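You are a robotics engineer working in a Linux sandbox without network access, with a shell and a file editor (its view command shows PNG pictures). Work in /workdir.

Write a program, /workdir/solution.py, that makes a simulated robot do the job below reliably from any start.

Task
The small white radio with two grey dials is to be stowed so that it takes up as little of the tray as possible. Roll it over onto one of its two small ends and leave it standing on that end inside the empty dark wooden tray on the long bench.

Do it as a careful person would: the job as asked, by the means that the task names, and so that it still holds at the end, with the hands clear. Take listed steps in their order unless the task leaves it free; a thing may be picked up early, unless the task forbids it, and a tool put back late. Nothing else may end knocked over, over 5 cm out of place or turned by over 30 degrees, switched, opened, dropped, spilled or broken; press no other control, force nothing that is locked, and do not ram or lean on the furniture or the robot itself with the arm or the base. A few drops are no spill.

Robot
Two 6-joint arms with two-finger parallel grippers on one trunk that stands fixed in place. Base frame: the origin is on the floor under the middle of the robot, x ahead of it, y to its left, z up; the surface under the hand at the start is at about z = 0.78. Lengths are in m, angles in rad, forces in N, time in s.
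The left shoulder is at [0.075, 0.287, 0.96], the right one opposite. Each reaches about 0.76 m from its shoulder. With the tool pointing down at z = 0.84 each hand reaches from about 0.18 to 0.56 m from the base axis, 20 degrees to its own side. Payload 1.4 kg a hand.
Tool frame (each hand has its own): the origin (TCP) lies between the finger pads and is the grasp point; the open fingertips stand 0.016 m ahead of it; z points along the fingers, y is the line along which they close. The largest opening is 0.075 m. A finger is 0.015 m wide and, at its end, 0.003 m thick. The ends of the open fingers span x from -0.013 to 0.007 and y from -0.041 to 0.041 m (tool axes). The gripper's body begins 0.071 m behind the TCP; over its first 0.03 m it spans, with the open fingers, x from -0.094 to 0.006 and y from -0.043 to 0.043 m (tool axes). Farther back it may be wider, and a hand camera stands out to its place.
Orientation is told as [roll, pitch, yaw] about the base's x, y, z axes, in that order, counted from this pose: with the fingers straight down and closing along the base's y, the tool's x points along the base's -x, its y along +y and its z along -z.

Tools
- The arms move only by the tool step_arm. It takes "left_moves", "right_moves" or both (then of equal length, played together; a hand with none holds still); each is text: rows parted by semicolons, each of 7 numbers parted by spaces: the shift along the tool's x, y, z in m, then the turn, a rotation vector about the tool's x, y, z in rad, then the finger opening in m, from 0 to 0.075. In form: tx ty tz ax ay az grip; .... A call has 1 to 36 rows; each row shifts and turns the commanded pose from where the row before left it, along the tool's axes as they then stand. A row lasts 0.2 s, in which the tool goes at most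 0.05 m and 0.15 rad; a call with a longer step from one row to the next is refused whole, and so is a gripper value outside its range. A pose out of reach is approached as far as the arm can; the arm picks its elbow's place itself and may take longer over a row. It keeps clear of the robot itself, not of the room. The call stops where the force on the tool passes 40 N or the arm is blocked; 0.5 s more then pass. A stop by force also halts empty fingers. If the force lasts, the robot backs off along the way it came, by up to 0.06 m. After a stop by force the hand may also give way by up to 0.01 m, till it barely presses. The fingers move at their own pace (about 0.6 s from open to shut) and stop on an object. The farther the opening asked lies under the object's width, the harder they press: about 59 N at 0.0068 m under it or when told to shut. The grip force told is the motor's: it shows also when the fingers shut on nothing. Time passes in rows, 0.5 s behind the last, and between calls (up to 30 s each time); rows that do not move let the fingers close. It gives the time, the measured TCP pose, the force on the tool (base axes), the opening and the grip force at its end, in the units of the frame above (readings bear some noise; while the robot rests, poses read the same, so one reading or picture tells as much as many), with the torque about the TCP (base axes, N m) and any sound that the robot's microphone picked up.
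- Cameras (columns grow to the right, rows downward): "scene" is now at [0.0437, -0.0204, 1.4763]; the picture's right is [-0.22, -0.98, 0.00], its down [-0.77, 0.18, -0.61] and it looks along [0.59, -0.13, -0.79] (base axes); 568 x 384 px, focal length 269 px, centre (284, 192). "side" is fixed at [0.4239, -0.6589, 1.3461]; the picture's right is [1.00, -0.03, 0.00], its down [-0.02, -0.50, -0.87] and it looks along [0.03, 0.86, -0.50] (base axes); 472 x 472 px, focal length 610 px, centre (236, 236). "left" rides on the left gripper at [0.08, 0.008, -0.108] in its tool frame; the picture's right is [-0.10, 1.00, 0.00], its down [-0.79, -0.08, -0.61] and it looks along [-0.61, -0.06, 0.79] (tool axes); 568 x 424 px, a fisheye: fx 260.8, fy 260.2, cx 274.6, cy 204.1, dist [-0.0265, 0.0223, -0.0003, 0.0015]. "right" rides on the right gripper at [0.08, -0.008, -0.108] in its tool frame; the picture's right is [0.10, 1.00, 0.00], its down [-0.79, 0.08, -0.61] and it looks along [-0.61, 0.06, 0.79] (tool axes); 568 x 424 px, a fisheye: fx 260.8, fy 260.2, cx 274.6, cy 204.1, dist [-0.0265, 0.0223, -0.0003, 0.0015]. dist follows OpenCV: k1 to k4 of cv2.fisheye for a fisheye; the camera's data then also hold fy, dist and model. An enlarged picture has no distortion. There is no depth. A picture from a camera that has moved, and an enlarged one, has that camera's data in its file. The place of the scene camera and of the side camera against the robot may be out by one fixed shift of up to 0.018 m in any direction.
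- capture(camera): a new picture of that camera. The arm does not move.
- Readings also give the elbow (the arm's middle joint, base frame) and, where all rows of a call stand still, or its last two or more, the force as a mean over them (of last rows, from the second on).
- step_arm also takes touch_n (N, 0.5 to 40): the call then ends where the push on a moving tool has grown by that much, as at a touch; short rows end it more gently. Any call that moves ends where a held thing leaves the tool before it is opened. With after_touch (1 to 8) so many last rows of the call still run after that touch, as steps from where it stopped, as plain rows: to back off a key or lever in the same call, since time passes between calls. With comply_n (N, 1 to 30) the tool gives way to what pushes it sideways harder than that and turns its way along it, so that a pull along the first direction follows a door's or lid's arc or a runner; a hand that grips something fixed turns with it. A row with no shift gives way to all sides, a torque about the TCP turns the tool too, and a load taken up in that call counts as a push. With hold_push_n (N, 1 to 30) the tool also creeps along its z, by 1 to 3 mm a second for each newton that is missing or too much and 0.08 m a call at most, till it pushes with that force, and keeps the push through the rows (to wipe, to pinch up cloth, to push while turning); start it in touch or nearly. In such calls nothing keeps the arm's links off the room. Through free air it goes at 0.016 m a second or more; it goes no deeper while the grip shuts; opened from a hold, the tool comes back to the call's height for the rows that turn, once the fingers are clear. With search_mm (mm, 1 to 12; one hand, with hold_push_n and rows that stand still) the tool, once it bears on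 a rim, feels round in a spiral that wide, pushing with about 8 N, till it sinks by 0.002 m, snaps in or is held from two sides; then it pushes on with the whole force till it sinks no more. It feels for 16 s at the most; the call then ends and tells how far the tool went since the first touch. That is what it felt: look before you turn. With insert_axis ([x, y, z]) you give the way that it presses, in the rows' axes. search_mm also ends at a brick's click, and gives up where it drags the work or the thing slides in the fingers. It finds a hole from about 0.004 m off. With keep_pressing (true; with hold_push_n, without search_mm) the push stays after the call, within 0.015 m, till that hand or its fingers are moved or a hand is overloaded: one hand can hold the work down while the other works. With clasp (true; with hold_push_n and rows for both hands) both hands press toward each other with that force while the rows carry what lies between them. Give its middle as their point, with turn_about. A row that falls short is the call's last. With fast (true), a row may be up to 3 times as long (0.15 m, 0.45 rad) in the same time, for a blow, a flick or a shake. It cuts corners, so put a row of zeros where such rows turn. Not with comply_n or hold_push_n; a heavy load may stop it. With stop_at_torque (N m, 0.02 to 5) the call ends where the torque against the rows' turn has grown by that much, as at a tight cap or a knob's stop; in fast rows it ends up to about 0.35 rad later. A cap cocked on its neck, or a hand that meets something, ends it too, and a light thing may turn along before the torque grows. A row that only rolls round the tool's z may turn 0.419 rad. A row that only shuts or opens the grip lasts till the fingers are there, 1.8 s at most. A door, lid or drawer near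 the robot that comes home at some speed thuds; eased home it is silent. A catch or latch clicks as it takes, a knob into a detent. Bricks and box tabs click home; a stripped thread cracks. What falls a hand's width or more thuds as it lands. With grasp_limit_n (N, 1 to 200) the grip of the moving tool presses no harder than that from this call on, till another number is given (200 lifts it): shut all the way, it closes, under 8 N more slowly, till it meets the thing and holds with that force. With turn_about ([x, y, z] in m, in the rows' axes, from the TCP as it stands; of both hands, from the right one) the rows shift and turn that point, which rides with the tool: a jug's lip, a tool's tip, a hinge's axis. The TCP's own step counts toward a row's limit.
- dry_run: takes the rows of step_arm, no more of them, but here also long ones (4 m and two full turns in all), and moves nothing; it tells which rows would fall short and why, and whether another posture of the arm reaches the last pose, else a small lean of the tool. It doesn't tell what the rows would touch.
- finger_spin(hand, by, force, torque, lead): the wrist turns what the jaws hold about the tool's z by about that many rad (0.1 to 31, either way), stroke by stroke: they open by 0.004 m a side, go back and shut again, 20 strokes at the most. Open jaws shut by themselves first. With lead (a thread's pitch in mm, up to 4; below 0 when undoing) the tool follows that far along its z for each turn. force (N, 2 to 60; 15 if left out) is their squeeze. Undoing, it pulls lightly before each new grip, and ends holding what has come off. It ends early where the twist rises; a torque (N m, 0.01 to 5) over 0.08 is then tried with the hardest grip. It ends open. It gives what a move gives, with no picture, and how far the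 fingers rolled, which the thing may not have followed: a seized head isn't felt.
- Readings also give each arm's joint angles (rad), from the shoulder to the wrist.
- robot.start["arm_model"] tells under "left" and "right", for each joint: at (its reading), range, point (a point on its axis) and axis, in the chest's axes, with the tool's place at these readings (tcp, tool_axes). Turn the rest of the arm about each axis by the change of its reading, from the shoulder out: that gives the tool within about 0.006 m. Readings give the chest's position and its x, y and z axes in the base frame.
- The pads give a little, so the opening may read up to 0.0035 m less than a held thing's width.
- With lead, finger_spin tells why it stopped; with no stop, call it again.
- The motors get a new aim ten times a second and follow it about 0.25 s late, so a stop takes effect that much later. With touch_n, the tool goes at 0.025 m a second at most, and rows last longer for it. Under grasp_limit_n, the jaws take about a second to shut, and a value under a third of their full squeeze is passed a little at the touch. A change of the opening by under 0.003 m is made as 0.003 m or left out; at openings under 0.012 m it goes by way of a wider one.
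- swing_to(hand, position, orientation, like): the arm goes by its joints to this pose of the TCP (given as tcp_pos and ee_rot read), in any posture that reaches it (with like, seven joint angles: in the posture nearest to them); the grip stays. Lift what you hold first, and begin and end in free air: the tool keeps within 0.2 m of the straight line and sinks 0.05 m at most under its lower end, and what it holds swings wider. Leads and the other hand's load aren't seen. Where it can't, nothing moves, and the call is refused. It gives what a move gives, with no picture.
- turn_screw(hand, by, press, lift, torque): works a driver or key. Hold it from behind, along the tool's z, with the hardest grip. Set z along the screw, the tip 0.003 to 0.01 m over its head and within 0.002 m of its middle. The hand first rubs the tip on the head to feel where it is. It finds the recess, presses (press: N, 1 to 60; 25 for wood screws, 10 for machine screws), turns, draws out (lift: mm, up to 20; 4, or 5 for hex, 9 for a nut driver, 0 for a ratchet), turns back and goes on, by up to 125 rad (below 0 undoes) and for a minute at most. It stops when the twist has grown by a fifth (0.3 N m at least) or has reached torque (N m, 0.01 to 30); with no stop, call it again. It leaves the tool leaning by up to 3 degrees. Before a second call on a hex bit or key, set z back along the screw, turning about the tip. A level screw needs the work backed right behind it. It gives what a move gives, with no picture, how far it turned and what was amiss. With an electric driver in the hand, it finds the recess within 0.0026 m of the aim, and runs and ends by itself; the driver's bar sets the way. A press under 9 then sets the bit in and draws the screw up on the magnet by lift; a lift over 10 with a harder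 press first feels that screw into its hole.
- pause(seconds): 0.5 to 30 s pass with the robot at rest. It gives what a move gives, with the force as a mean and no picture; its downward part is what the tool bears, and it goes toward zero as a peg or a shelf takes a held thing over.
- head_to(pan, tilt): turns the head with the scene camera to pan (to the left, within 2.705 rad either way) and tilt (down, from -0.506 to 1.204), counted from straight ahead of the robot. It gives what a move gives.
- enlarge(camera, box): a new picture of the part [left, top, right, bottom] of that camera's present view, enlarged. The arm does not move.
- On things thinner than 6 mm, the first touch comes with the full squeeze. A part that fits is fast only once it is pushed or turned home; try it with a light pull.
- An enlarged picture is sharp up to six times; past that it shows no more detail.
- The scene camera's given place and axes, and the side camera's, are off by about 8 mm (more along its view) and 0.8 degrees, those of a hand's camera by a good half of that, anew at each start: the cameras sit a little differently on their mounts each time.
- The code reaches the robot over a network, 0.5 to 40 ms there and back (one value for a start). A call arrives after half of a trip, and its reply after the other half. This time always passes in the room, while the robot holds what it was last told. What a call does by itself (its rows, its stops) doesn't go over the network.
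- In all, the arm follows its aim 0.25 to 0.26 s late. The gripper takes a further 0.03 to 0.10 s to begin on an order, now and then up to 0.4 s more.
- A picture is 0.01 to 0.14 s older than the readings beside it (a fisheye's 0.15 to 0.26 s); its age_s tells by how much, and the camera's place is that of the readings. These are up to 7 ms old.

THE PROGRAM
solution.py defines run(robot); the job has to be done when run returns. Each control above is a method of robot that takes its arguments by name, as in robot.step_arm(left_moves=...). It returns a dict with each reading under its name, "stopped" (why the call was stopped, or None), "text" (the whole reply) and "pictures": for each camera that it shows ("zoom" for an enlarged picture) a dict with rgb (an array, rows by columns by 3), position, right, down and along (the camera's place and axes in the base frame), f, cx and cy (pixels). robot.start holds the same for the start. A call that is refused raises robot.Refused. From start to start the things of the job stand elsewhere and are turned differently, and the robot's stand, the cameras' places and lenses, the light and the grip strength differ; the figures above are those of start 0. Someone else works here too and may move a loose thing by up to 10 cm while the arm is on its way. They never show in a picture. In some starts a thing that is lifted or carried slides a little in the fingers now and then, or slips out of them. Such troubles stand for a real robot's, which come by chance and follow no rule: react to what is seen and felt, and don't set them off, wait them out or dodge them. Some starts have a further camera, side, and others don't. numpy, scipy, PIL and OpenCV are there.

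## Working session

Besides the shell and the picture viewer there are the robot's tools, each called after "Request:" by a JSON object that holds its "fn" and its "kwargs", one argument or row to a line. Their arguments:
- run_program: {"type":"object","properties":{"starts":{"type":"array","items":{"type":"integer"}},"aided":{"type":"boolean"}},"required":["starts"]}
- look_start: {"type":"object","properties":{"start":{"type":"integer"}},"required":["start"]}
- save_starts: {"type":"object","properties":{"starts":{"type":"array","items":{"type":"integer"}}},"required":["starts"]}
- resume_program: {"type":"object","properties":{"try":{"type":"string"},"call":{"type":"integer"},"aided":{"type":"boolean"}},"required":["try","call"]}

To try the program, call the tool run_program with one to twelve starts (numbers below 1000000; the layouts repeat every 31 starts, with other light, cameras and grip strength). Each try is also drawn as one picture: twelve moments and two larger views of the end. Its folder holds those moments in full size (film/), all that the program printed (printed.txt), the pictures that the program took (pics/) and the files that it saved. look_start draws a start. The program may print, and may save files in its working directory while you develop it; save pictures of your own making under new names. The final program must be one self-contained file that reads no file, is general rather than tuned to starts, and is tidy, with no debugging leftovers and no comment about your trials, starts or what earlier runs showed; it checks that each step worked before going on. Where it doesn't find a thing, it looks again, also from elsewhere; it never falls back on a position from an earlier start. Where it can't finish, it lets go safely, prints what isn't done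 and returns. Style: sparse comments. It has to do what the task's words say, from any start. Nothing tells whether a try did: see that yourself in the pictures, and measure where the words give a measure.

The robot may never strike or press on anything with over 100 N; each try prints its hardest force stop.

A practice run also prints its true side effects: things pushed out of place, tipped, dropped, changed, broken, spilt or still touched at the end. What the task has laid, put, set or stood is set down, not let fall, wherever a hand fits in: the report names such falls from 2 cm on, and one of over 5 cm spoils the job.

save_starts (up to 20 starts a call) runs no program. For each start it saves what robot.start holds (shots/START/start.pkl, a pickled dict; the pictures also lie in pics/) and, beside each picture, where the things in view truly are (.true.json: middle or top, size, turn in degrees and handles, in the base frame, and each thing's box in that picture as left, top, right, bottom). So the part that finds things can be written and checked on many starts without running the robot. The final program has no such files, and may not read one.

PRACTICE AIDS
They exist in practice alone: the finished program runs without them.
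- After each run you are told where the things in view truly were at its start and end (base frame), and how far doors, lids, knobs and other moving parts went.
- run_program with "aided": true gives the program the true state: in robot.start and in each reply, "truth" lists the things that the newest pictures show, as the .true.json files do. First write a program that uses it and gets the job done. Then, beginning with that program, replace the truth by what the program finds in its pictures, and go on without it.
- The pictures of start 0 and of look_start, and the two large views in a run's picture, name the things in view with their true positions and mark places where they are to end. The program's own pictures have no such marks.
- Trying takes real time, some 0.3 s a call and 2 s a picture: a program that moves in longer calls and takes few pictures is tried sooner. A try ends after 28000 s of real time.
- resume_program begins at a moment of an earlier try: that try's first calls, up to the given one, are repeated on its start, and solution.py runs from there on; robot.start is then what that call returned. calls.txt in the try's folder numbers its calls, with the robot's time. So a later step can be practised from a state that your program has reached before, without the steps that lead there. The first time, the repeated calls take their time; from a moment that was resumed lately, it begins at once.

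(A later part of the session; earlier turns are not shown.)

View /workdir/runs/037_start68/film.png

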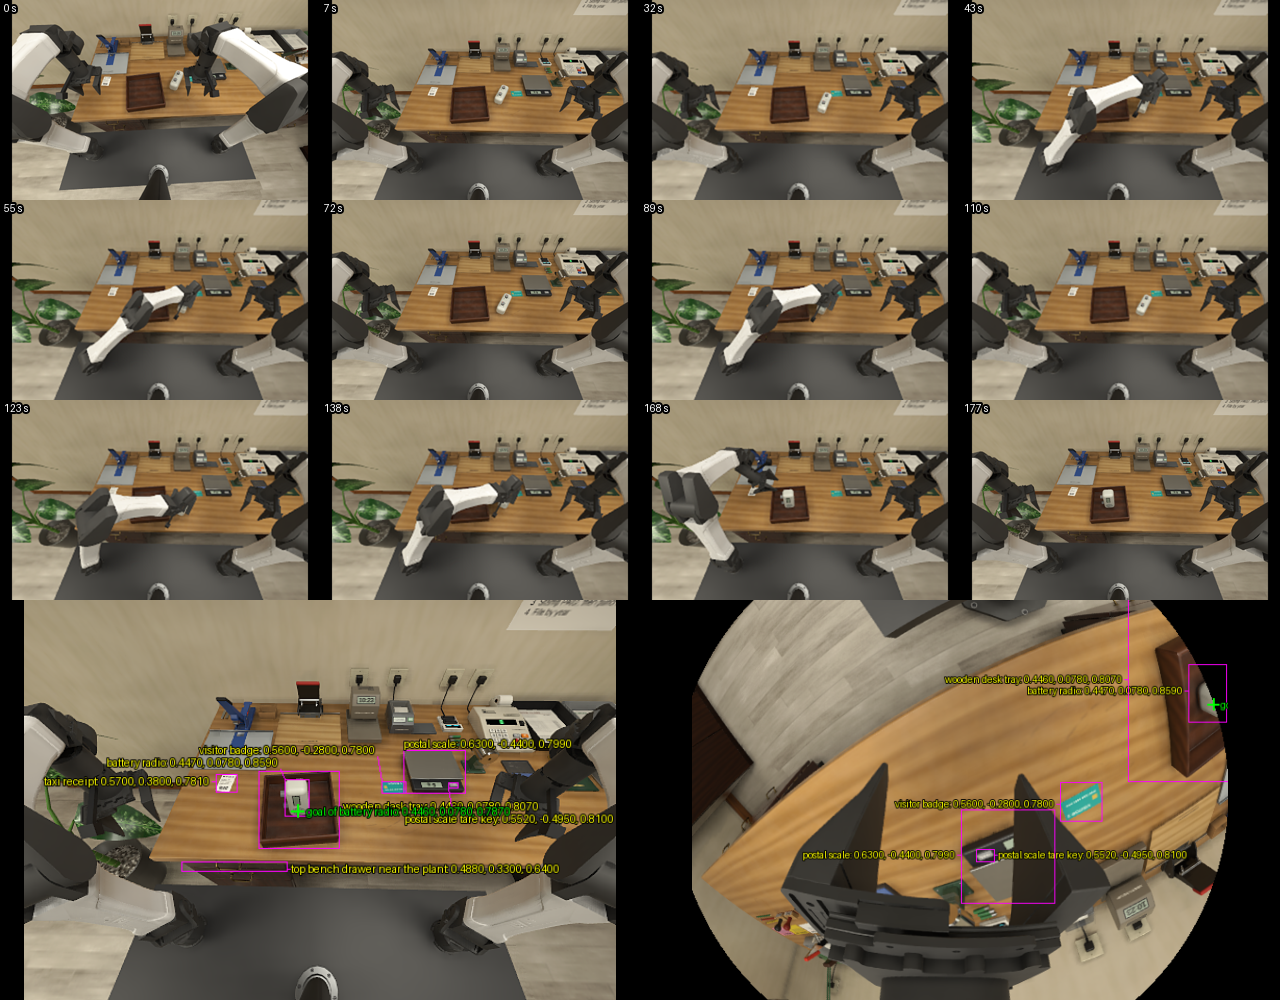

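Request:
{"fn": "run_program", "kwargs": {
  "starts": [79,80,81,82,83,84,85,86,87,88]
}}

```text
start 79: the program ran to its end; ended at 79 s after 40 calls; force stops 0; side effects: none; picture: runs/038_start79/film.png
truly, at the start (base frame, m): battery radio middle [0.468, -0.14, 0.815], turned -1.0 degrees; wooden desk tray middle [0.383, 0.143, 0.807], turned -152.0 degrees; battery radio volume dial middle [0.435, -0.142, 0.858], turned to -0.0 degrees (shut 0.0, open 240.0); battery radio tuning dial middle [0.501, -0.144, 0.858], turned to -0.0 degrees (shut 0.0, open 270.0); visitor badge middle [0.51, -0.28, 0.78], turned -87.0 degrees
truly, at the end (base frame, m): battery radio middle [0.393, 0.12, 0.859], turned -91.0 degrees; wooden desk tray middle [0.383, 0.143, 0.807], turned -152.0 degrees; battery radio volume dial middle [0.387, 0.164, 0.892], turned to 0.0 degrees (shut 0.0, open 240.0); postal scale tare key middle [0.502, -0.495, 0.81], slid to -0.0 (shut 0.0, open 0.002); battery radio tuning dial middle [0.387, 0.164, 0.826], turned to 0.0 degrees (shut 0.0, open 270.0); taxi receipt middle [0.52, 0.38, 0.781], its own corners [[0.48, 0.412, 0.78], [0.475, 0.356, 0.78], [0.56, 0.348, 0.78], [0.565, 0.405, 0.78]], 100% lying open; visitor badge middle [0.51, -0.28, 0.78], turned -87.0 degrees; postal scale middle [0.58, -0.44, 0.799], turned -90.0 degrees; top bench drawer near the plant middle [0.438, 0.33, 0.64], slid to 0.0 (shut 0.0, open 0.39)
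truly, parts that move: battery radio volume dial turns from 0 (shut) to 240 (open) degrees: -0 at the start, -0 to -0 on the way, 0 at the end; battery radio tuning dial turns from 0 (shut) to 270 (open) degrees: -0 at the start, -0 to -0 on the way, 0 at the end; top bench drawer near the plant slides from 0 (shut) to 390 (open) mm: 0 at the start, 0 to 0 on the way, 0 at the end; postal scale tare key slides from 0 (shut) to 2 (open) mm: -0 at the start, -0 to -0 on the way, -0 at the end
Done: the radio stands on its end inside the tray.

start 80: the program ran to its end; ended at 88 s after 41 calls; force stops 0; side effects: none; picture: runs/038_start80/film.png
truly, at the start (base frame, m): battery radio middle [0.484, -0.126, 0.815], turned 90.0 degrees; wooden desk tray middle [0.37, 0.179, 0.807], turned -108.0 degrees; battery radio volume dial middle [0.487, -0.159, 0.858], turned to 0.0 degrees (shut 0.0, open 240.0); battery radio tuning dial middle [0.487, -0.093, 0.858], turned to 0.0 degrees (shut 0.0, open 270.0); visitor badge middle [0.51, -0.28, 0.78], turned -87.0 degrees
truly, at the end (base frame, m): battery radio middle [0.335, 0.168, 0.859], turned 84.0 degrees; wooden desk tray middle [0.37, 0.179, 0.807], turned -108.0 degrees; postal scale tare key middle [0.502, -0.495, 0.81], slid to -0.0 (shut 0.0, open 0.002); battery radio volume dial middle [0.355, 0.129, 0.892], turned to 0.0 degrees (shut 0.0, open 240.0); taxi receipt middle [0.52, 0.38, 0.781], its own corners [[0.48, 0.412, 0.78], [0.475, 0.356, 0.78], [0.56, 0.348, 0.78], [0.565, 0.405, 0.78]], 100% lying open; battery radio tuning dial middle [0.355, 0.129, 0.826], turned to 0.0 degrees (shut 0.0, open 270.0); visitor badge middle [0.51, -0.28, 0.78], turned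 -87.0 degrees; postal scale middle [0.58, -0.44, 0.799], turned -90.0 degrees; top bench drawer near the plant middle [0.438, 0.33, 0.64], slid to 0.0 (shut 0.0, open 0.39)
truly, parts that move: battery radio volume dial turns from 0 (shut) to 240 (open) degrees: 0 at the start, 0 to 0 on the way, 0 at the end; battery radio tuning dial turns from 0 (shut) to 270 (open) degrees: 0 at the start, 0 to 0 on the way, 0 at the end; top bench drawer near the plant slides from 0 (shut) to 390 (open) mm: 0 at the start, 0 to 0 on the way, 0 at the end; postal scale tare key slides from 0 (shut) to 2 (open) mm: -0 at the start, -0 to -0 on the way, -0 at the end; label printer print key slides from 0 (shut) to 2 (open) mm: -0 at the start, -0 to -0 on the way, -0 at the end; sharpener crank turns from 0 (shut) to 360 (open) degrees: 0 at the start, 0 to 0 on the way, 0 at the end
Done: the radio stands on its end inside the tray.

start 81: the program ran to its end; ended at 112 s after 59 calls; force stops 0; side effects: none; picture: runs/038_start81/film.png
truly, at the start (base frame, m): battery radio middle [0.542, -0.13, 0.815], turned 148.0 degrees; wooden desk tray middle [0.385, 0.125, 0.807], turned -18.0 degrees; battery radio tuning dial middle [0.516, -0.11, 0.858], turned to -0.0 degrees (shut 0.0, open 270.0); battery radio volume dial middle [0.572, -0.145, 0.858], turned to -0.0 degrees (shut 0.0, open 240.0); visitor badge middle [0.51, -0.28, 0.78], turned -87.0 degrees; postal scale tare key middle [0.502, -0.495, 0.81], slid to -0.0 (shut 0.0, open 0.002)
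truly, at the end (base frame, m): battery radio middle [0.365, 0.158, 0.859], turned -55.0 degrees; wooden desk tray middle [0.385, 0.125, 0.807], turned -18.0 degrees; postal scale tare key middle [0.502, -0.495, 0.81], slid to -0.0 (shut 0.0, open 0.002); battery radio tuning dial middle [0.389, 0.121, 0.892], turned to 0.0 degrees (shut 0.0, open 270.0); taxi receipt middle [0.52, 0.38, 0.781], its own corners [[0.48, 0.412, 0.78], [0.475, 0.356, 0.78], [0.56, 0.348, 0.78], [0.565, 0.405, 0.78]], 100% lying open; visitor badge middle [0.51, -0.28, 0.78], turned -87.0 degrees; battery radio volume dial middle [0.389, 0.121, 0.826], turned to 0.0 degrees (shut 0.0, open 240.0); postal scale middle [0.58, -0.44, 0.799], turned -90.0 degrees; top bench drawer near the plant middle [0.438, 0.33, 0.64], slid to 0.0 (shut 0.0, open 0.39)
truly, parts that move: battery radio tuning dial turns from 0 (shut) to 270 (open) degrees: -0 at the start, -0 to -0 on the way, 0 at the end; battery radio volume dial turns from 0 (shut) to 240 (open) degrees: -0 at the start, -0 to -0 on the way, 0 at the end; postal scale tare key slides from 0 (shut) to 2 (open) mm: -0 at the start, -0 to -0 on the way, -0 at the end; top bench drawer near the plant slides from 0 (shut) to 390 (open) mm: 0 at the start, 0 to 0 on the way, 0 at the end; label printer print key slides from 0 (shut) to 2 (open) mm: -0 at the start, -0 to -0 on the way, -0 at the end; label printer lid turns from 0 (shut) to 95 (open) degrees: -0 at the start, -0 to -0 on the way, -0 at the end
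Setback: the right arm stopped: stopped in row 6 (right hand): the held thing left the tool; the commanded pose is now the measured one.
Done: the radio stands on its end inside the tray.

start 82: the program ran to its end; ended at 75 s after 40 calls; force stops 0; side effects: none; picture: runs/038_start82/film.png
truly, at the start (base frame, m): battery radio middle [0.62, -0.182, 0.815], turned 149.0 degrees; wooden desk tray middle [0.459, 0.079, 0.807], turned -160.0 degrees; battery radio tuning dial middle [0.593, -0.162, 0.858], turned to 0.0 degrees (shut 0.0, open 270.0); battery radio volume dial middle [0.65, -0.196, 0.858], turned to 0.0 degrees (shut 0.0, open 240.0); visitor badge middle [0.56, -0.33, 0.78], turned -87.0 degrees
truly, at the end (base frame, m): battery radio middle [0.426, 0.096, 0.859], turned -94.0 degrees; wooden desk tray middle [0.459, 0.079, 0.807], turned -160.0 degrees; postal scale tare key middle [0.552, -0.545, 0.81], slid to -0.0 (shut 0.0, open 0.002); visitor badge middle [0.56, -0.33, 0.78], turned -87.0 degrees; taxi receipt middle [0.57, 0.33, 0.781], its own corners [[0.53, 0.362, 0.78], [0.525, 0.306, 0.78], [0.61, 0.298, 0.78], [0.615, 0.355, 0.78]], 100% lying open; battery radio tuning dial middle [0.444, 0.056, 0.892], turned to 0.0 degrees (shut 0.0, open 270.0); postal scale middle [0.63, -0.49, 0.799], turned -90.0 degrees; battery radio volume dial middle [0.444, 0.056, 0.826], turned to 0.0 degrees (shut 0.0, open 240.0)
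truly, parts that move: battery radio tuning dial turns from 0 (shut) to 270 (open) degrees: 0 at the start, 0 to 0 on the way, 0 at the end; battery radio volume dial turns from 0 (shut) to 240 (open) degrees: 0 at the start, 0 to 0 on the way, 0 at the end; postal scale tare key slides from 0 (shut) to 2 (open) mm: -0 at the start, -0 to -0 on the way, -0 at the end; label printer print key slides from 0 (shut) to 2 (open) mm: -0 at the start, -0 to -0 on the way, -0 at the end; label printer lid turns from 0 (shut) to 95 (open) degrees: -0 at the start, -0 to -0 on the way, -0 at the end; two-hole punch lever turns from 0 (shut) to 50 (open) degrees: -0 at the start, -0 to -0 on the way, -0 at the end; top bench drawer near the plant slides from 0 (shut) to 390 (open) mm: 0 at the start, 0 to 0 on the way, 0 at the end; plant leaf turns from -40 (shut) to 40 (open) degrees: -0.1 at the start, -0.1 to -0.1 on the way, -0.1 at the end
Done: the radio stands on its end inside the tray.

start 83: the program ran to its end; ended at 78 s after 40 calls; force stops 0; side effects: none; picture: runs/038_start83/film.png
truly, at the start (base frame, m): battery radio middle [0.558, -0.148, 0.815], turned 17.0 degrees; wooden desk tray middle [0.381, 0.074, 0.807], turned -94.0 degrees; battery radio volume dial middle [0.527, -0.16, 0.858], turned to 0.0 degrees (shut 0.0, open 240.0); battery radio tuning dial middle [0.59, -0.141, 0.858], turned to 0.0 degrees (shut 0.0, open 270.0); visitor badge middle [0.51, -0.33, 0.78], turned -87.0 degrees; taxi receipt middle [0.52, 0.33, 0.781], its own corners [[0.48, 0.362, 0.78], [0.475, 0.306, 0.78], [0.56, 0.298, 0.78], [0.565, 0.355, 0.78]], 100% lying open
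truly, at the end (base frame, m): battery radio middle [0.366, 0.124, 0.859], turned 146.0 degrees; wooden desk tray middle [0.381, 0.074, 0.807], turned -94.0 degrees; postal scale tare key middle [0.502, -0.545, 0.81], slid to -0.0 (shut 0.0, open 0.002); visitor badge middle [0.51, -0.33, 0.78], turned -87.0 degrees; taxi receipt middle [0.52, 0.33, 0.781], its own corners [[0.48, 0.362, 0.78], [0.475, 0.306, 0.78], [0.56, 0.298, 0.78], [0.565, 0.355, 0.78]], 100% lying open; battery radio volume dial middle [0.386, 0.085, 0.892], turned to 0.0 degrees (shut 0.0, open 240.0); postal scale middle [0.58, -0.49, 0.799], turned -90.0 degrees; battery radio tuning dial middle [0.386, 0.085, 0.826], turned to 0.0 degrees (shut 0.0, open 270.0); top bench drawer near the plant middle [0.438, 0.28, 0.64], slid to 0.0 (shut 0.0, open 0.39)
truly, parts that move: battery radio volume dial turns from 0 (shut) to 240 (open) degrees: 0 at the start, 0 to 0 on the way, 0 at the end; battery radio tuning dial turns from 0 (shut) to 270 (open) degrees: 0 at the start, 0 to 0 on the way, 0 at the end; top bench drawer near the plant slides from 0 (shut) to 390 (open) mm: 0 at the start, 0 to 0 on the way, 0 at the end; postal scale tare key slides from 0 (shut) to 2 (open) mm: -0 at the start, -0 to -0 on the way, -0 at the end; label printer print key slides from 0 (shut) to 2 (open) mm: -0 at the start, -0 to -0 on the way, -0 at the end; two-hole punch lever turns from 0 (shut) to 50 (open) degrees: -0 at the start, -0 to -0 on the way, -0 at the end; label printer lid turns from 0 (shut) to 95 (open) degrees: -0 at the start, -0 to -0 on the way, -0 at the end; plant leaf turns from -40 (shut) to 40 (open) degrees: -0.1 at the start, -0.1 to -0.1 on the way, -0.1 at the end
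Done: the radio stands on its end inside the tray.

start 84: the program ran to its end; ended at 85 s after 41 calls; force stops 0; side effects: none; picture: runs/038_start84/film.png
truly, at the start (base frame, m): battery radio middle [0.506, -0.188, 0.815], turned 176.0 degrees; wooden desk tray middle [0.352, 0.194, 0.807], turned -90.0 degrees; postal scale tare key middle [0.452, -0.495, 0.81], slid to -0.0 (shut 0.0, open 0.002); postal scale middle [0.53, -0.44, 0.799], turned -90.0 degrees; battery radio tuning dial middle [0.473, -0.183, 0.858], turned to 0.0 degrees (shut 0.0, open 270.0); visitor badge middle [0.46, -0.28, 0.78], turned -87.0 degrees; battery radio volume dial middle [0.539, -0.187, 0.858], turned to 0.0 degrees (shut 0.0, open 240.0); taxi receipt middle [0.47, 0.38, 0.781], its own corners [[0.43, 0.412, 0.78], [0.425, 0.356, 0.78], [0.51, 0.348, 0.78], [0.515, 0.405, 0.78]], 100% lying open
truly, at the end (base frame, m): battery radio middle [0.356, 0.198, 0.859], turned -136.0 degrees; wooden desk tray middle [0.352, 0.194, 0.807], turned -90.0 degrees; postal scale tare key middle [0.452, -0.495, 0.81], slid to -0.0 (shut 0.0, open 0.002); battery radio tuning dial middle [0.324, 0.169, 0.892], turned to 0.0 degrees (shut 0.0, open 270.0); taxi receipt middle [0.47, 0.38, 0.781], its own corners [[0.43, 0.412, 0.78], [0.425, 0.356, 0.78], [0.51, 0.348, 0.78], [0.515, 0.405, 0.78]], 100% lying open; battery radio volume dial middle [0.324, 0.169, 0.826], turned to 0.0 degrees (shut 0.0, open 240.0); visitor badge middle [0.46, -0.28, 0.78], turned -87.0 degrees; postal scale middle [0.53, -0.44, 0.799], turned -90.0 degrees
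truly, parts that move: postal scale tare key slides from 0 (shut) to 2 (open) mm: -0 at the start, -0 to -0 on the way, -0 at the end; battery radio tuning dial turns from 0 (shut) to 270 (open) degrees: 0 at the start, 0 to 0 on the way, 0 at the end; battery radio volume dial turns from 0 (shut) to 240 (open) degrees: 0 at the start, 0 to 0 on the way, 0 at the end; label printer print key slides from 0 (shut) to 2 (open) mm: -0 at the start, -0 to -0 on the way, -0 at the end; label printer lid turns from 0 (shut) to 95 (open) degrees: -0 at the start, -0 to -0 on the way, -0 at the end; heavy stapler lever turns from 0 (shut) to 50 (open) degrees: -0 at the start, -0 to -0 on the way, -0 at the end
Done: the radio stands on its end inside the tray.

start 85: the program ran to its end; ended at 74 s after 40 calls; force stops 0; side effects: none; picture: runs/038_start85/film.png
truly, at the start (base frame, m): battery radio middle [0.587, -0.161, 0.815], turned -33.0 degrees; wooden desk tray middle [0.334, 0.038, 0.807], turned 173.0 degrees; battery radio volume dial middle [0.558, -0.145, 0.858], turned to -0.0 degrees (shut 0.0, open 240.0); taxi receipt middle [0.52, 0.33, 0.781], its own corners [[0.48, 0.362, 0.78], [0.475, 0.306, 0.78], [0.56, 0.298, 0.78], [0.565, 0.355, 0.78]], 100% lying open; visitor badge middle [0.51, -0.33, 0.78], turned -87.0 degrees; battery radio tuning dial middle [0.613, -0.181, 0.858], turned to -0.0 degrees (shut 0.0, open 270.0); top bench drawer near the plant middle [0.438, 0.28, 0.64], slid to 0.0 (shut 0.0, open 0.39)
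truly, at the end (base frame, m): battery radio middle [0.312, 0.084, 0.859], turned 79.0 degrees; wooden desk tray middle [0.334, 0.038, 0.807], turned 173.0 degrees; postal scale tare key middle [0.502, -0.545, 0.81], slid to -0.0 (shut 0.0, open 0.002); visitor badge middle [0.51, -0.33, 0.78], turned -87.0 degrees; taxi receipt middle [0.52, 0.33, 0.781], its own corners [[0.48, 0.362, 0.78], [0.475, 0.306, 0.78], [0.56, 0.298, 0.78], [0.565, 0.355, 0.78]], 100% lying open; postal scale middle [0.58, -0.49, 0.799], turned -90.0 degrees; battery radio volume dial middle [0.331, 0.045, 0.892], turned to 0.0 degrees (shut 0.0, open 240.0); battery radio tuning dial middle [0.331, 0.045, 0.826], turned to 0.0 degrees (shut 0.0, open 270.0); top bench drawer near the plant middle [0.438, 0.28, 0.64], slid to 0.0 (shut 0.0, open 0.39)
truly, parts that move: battery radio volume dial turns from 0 (shut) to 240 (open) degrees: -0 at the start, -0 to -0 on the way, 0 at the end; battery radio tuning dial turns from 0 (shut) to 270 (open) degrees: -0 at the start, -0 to -0 on the way, 0 at the end; top bench drawer near the plant slides from 0 (shut) to 390 (open) mm: 0 at the start, 0 to 0 on the way, 0 at the end; postal scale tare key slides from 0 (shut) to 2 (open) mm: -0 at the start, -0 to -0 on the way, -0 at the end; label printer print key slides from 0 (shut) to 2 (open) mm: -0 at the start, -0 to -0 on the way, -0 at the end; two-hole punch lever turns from 0 (shut) to 50 (open) degrees: -0 at the start, -0 to -0 on the way, -0 at the end; label printer lid turns from 0 (shut) to 95 (open) degrees: -0 at the start, -0 to -0 on the way, -0 at the end; plant leaf turns from -40 (shut) to 40 (open) degrees: -0.1 at the start, -0.1 to -0.1 on the way, -0.1 at the end
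Done: the radio stands on its end inside the tray.

start 86: the program ran to its end; ended at 77 s after 38 calls; force stops 0; side effects: none; picture: runs/038_start86/film.png
truly, at the start (base frame, m): battery radio middle [0.541, -0.04, 0.815], turned -174.0 degrees; wooden desk tray middle [0.45, 0.15, 0.807], turned 90.0 degrees; battery radio tuning dial middle [0.508, -0.04, 0.858], turned to 0.0 degrees (shut 0.0, open 270.0); battery radio volume dial middle [0.574, -0.034, 0.858], turned to 0.0 degrees (shut 0.0, open 240.0); visitor badge middle [0.51, -0.28, 0.78], turned -87.0 degrees
truly, at the end (base frame, m): battery radio middle [0.454, 0.131, 0.859], turned 94.0 degrees; wooden desk tray middle [0.45, 0.15, 0.807], turned 90.0 degrees; postal scale tare key middle [0.502, -0.495, 0.81], slid to -0.0 (shut 0.0, open 0.002); battery radio tuning dial middle [0.451, 0.174, 0.892], turned to 0.0 degrees (shut 0.0, open 270.0); taxi receipt middle [0.52, 0.38, 0.781], its own corners [[0.48, 0.412, 0.78], [0.475, 0.355, 0.78], [0.56, 0.348, 0.78], [0.565, 0.405, 0.78]], 100% lying open; battery radio volume dial middle [0.451, 0.174, 0.826], turned to 0.0 degrees (shut 0.0, open 240.0); visitor badge middle [0.51, -0.28, 0.78], turned -87.0 degrees; postal scale middle [0.58, -0.44, 0.799], turned -90.0 degrees; top bench drawer near the plant middle [0.438, 0.33, 0.64], slid to 0.0 (shut 0.0, open 0.39)
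truly, parts that move: battery radio tuning dial turns from 0 (shut) to 270 (open) degrees: 0 at the start, 0 to 0 on the way, 0 at the end; battery radio volume dial turns from 0 (shut) to 240 (open) degrees: 0 at the start, 0 to 0 on the way, 0 at the end; top bench drawer near the plant slides from 0 (shut) to 390 (open) mm: 0 at the start, 0 to 0 on the way, 0 at the end; postal scale tare key slides from 0 (shut) to 2 (open) mm: -0 at the start, -0 to -0 on the way, -0 at the end; two-hole punch lever turns from 0 (shut) to 50 (open) degrees: -0 at the start, -0 to -0 on the way, -0 at the end; heavy stapler lever turns from 0 (shut) to 50 (open) degrees: -0 at the start, -0 to -0 on the way, -0 at the end; middle bench drawer near the plant slides from 0 (shut) to 390 (open) mm: 0 at the start, 0 to 0 on the way, 0 at the end
Done: the radio stands on its end inside the tray.

start 87: the program ran to its end; ended at 77 s after 38 calls; force stops 0; side effects: none; picture: runs/038_start87/film.png
truly, at the start (base frame, m): battery radio middle [0.506, -0.145, 0.815], turned 32.0 degrees; wooden desk tray middle [0.372, 0.106, 0.807], turned -162.0 degrees; battery radio volume dial middle [0.48, -0.165, 0.858], turned to 0.0 degrees (shut 0.0, open 240.0); battery radio tuning dial middle [0.536, -0.13, 0.858], turned to 0.0 degrees (shut 0.0, open 270.0); visitor badge middle [0.51, -0.28, 0.78], turned -87.0 degrees; postal scale tare key middle [0.502, -0.495, 0.81], slid to -0.0 (shut 0.0, open 0.002)
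truly, at the end (base frame, m): battery radio middle [0.363, 0.123, 0.859], turned 112.0 degrees; wooden desk tray middle [0.372, 0.106, 0.807], turned -162.0 degrees; postal scale tare key middle [0.502, -0.495, 0.81], slid to -0.0 (shut 0.0, open 0.002); taxi receipt middle [0.52, 0.38, 0.781], its own corners [[0.48, 0.412, 0.78], [0.475, 0.356, 0.78], [0.56, 0.348, 0.78], [0.565, 0.405, 0.78]], 100% lying open; visitor badge middle [0.51, -0.28, 0.78], turned -87.0 degrees; postal scale middle [0.58, -0.44, 0.799], turned -90.0 degrees; battery radio volume dial middle [0.382, 0.083, 0.892], turned to 0.0 degrees (shut 0.0, open 240.0); battery radio tuning dial middle [0.382, 0.083, 0.826], turned to 0.0 degrees (shut 0.0, open 270.0); top bench drawer near the plant middle [0.438, 0.33, 0.64], slid to 0.0 (shut 0.0, open 0.39)
truly, parts that move: battery radio volume dial turns from 0 (shut) to 240 (open) degrees: 0 at the start, 0 to 0 on the way, 0 at the end; battery radio tuning dial turns from 0 (shut) to 270 (open) degrees: 0 at the start, 0 to 0 on the way, 0 at the end; postal scale tare key slides from 0 (shut) to 2 (open) mm: -0 at the start, -0 to -0 on the way, -0 at the end; top bench drawer near the plant slides from 0 (shut) to 390 (open) mm: 0 at the start, 0 to 0 on the way, 0 at the end; label printer print key slides from 0 (shut) to 2 (open) mm: -0 at the start, -0 to -0 on the way, -0 at the end
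Done: the radio stands on its end inside the tray.

start 88: the program ran to its end; ended at 99 s after 52 calls; force stops 0; side effects: none; picture: runs/038_start88/film.png
truly, at the start (base frame, m): battery radio middle [0.54, -0.169, 0.815], turned -156.0 degrees; wooden desk tray middle [0.414, 0.156, 0.807], turned 134.0 degrees; taxi receipt middle [0.57, 0.38, 0.781], its own corners [[0.53, 0.412, 0.78], [0.525, 0.356, 0.78], [0.61, 0.348, 0.78], [0.615, 0.405, 0.78]], 100% lying open; postal scale tare key middle [0.552, -0.495, 0.81], slid to -0.0 (shut 0.0, open 0.002); battery radio tuning dial middle [0.509, -0.179, 0.858], turned to -0.0 degrees (shut 0.0, open 270.0); top bench drawer near the plant middle [0.488, 0.33, 0.64], slid to 0.0 (shut 0.0, open 0.39); visitor badge middle [0.56, -0.28, 0.78], turned -87.0 degrees; postal scale middle [0.63, -0.44, 0.799], turned -90.0 degrees
truly, at the end (base frame, m): battery radio middle [0.393, 0.111, 0.859], turned -154.0 degrees; wooden desk tray middle [0.414, 0.156, 0.807], turned 134.0 degrees; battery radio tuning dial middle [0.349, 0.115, 0.892], turned to 0.0 degrees (shut 0.0, open 270.0); postal scale tare key middle [0.552, -0.495, 0.81], slid to -0.0 (shut 0.0, open 0.002); battery radio volume dial middle [0.349, 0.115, 0.826], turned to 0.0 degrees (shut 0.0, open 240.0); taxi receipt middle [0.57, 0.38, 0.781], its own corners [[0.53, 0.412, 0.78], [0.525, 0.356, 0.78], [0.61, 0.348, 0.78], [0.615, 0.405, 0.78]], 100% lying open; visitor badge middle [0.56, -0.28, 0.78], turned -87.0 degrees; postal scale middle [0.63, -0.44, 0.799], turned -90.0 degrees; top bench drawer near the plant middle [0.488, 0.33, 0.64], slid to 0.0 (shut 0.0, open 0.39)
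truly, parts that move: postal scale tare key slides from 0 (shut) to 2 (open) mm: -0 at the start, -0 to -0 on the way, -0 at the end; battery radio tuning dial turns from 0 (shut) to 270 (open) degrees: -0 at the start, -0 to -0 on the way, 0 at the end; top bench drawer near the plant slides from 0 (shut) to 390 (open) mm: 0 at the start, 0 to 0 on the way, 0 at the end; battery radio volume dial turns from 0 (shut) to 240 (open) degrees: -0 at the start, -0 to -0 on the way, 0 at the end
Setback: the radio is no longer where it was.
Done: the radio stands on its end inside the tray.
```

```bash
cd /workdir && cmp solution.py solution_037.py && echo same && wc -l solution.py && python3 -m py_compile solution.py && grep -nE "open\(|pickle|truth|\.save\(|imwrite|np\.load" solution.py | head; grep -n "#" solution.py | head -40
```

```text
same
1313 solution.py
13:# Rounded boxes. The radio's x runs along it, its y across its faces, its z toward the dials.
34:# ---------------------------------------------------------------- poses
94:# ---------------------------------------------------------------- arm
194:# ---------------------------------------------------------------- planning
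224:# `grip` is the tool's pose in the radio's frame, `goal` the pose in which the radio is to be left.
516:# ---------------------------------------------------------------- seeing
606:# A model is a list of convex parts; `brightness` tells if a part is lighter or darker than what is around it.
613:# Per part, `seen` is the share of its outline that is in sight and `found` the share that lies on an edge.
819:# ---------------------------------------------------------------- moving
842:        # The camera sits a little to one side on its mount; the fingers in its picture show by how much.
945:# ---------------------------------------------------------------- surveying
1018:            # The tray stands on the bench, which shows by how much the camera's height is out.
1044:# ---------------------------------------------------------------- handling
```

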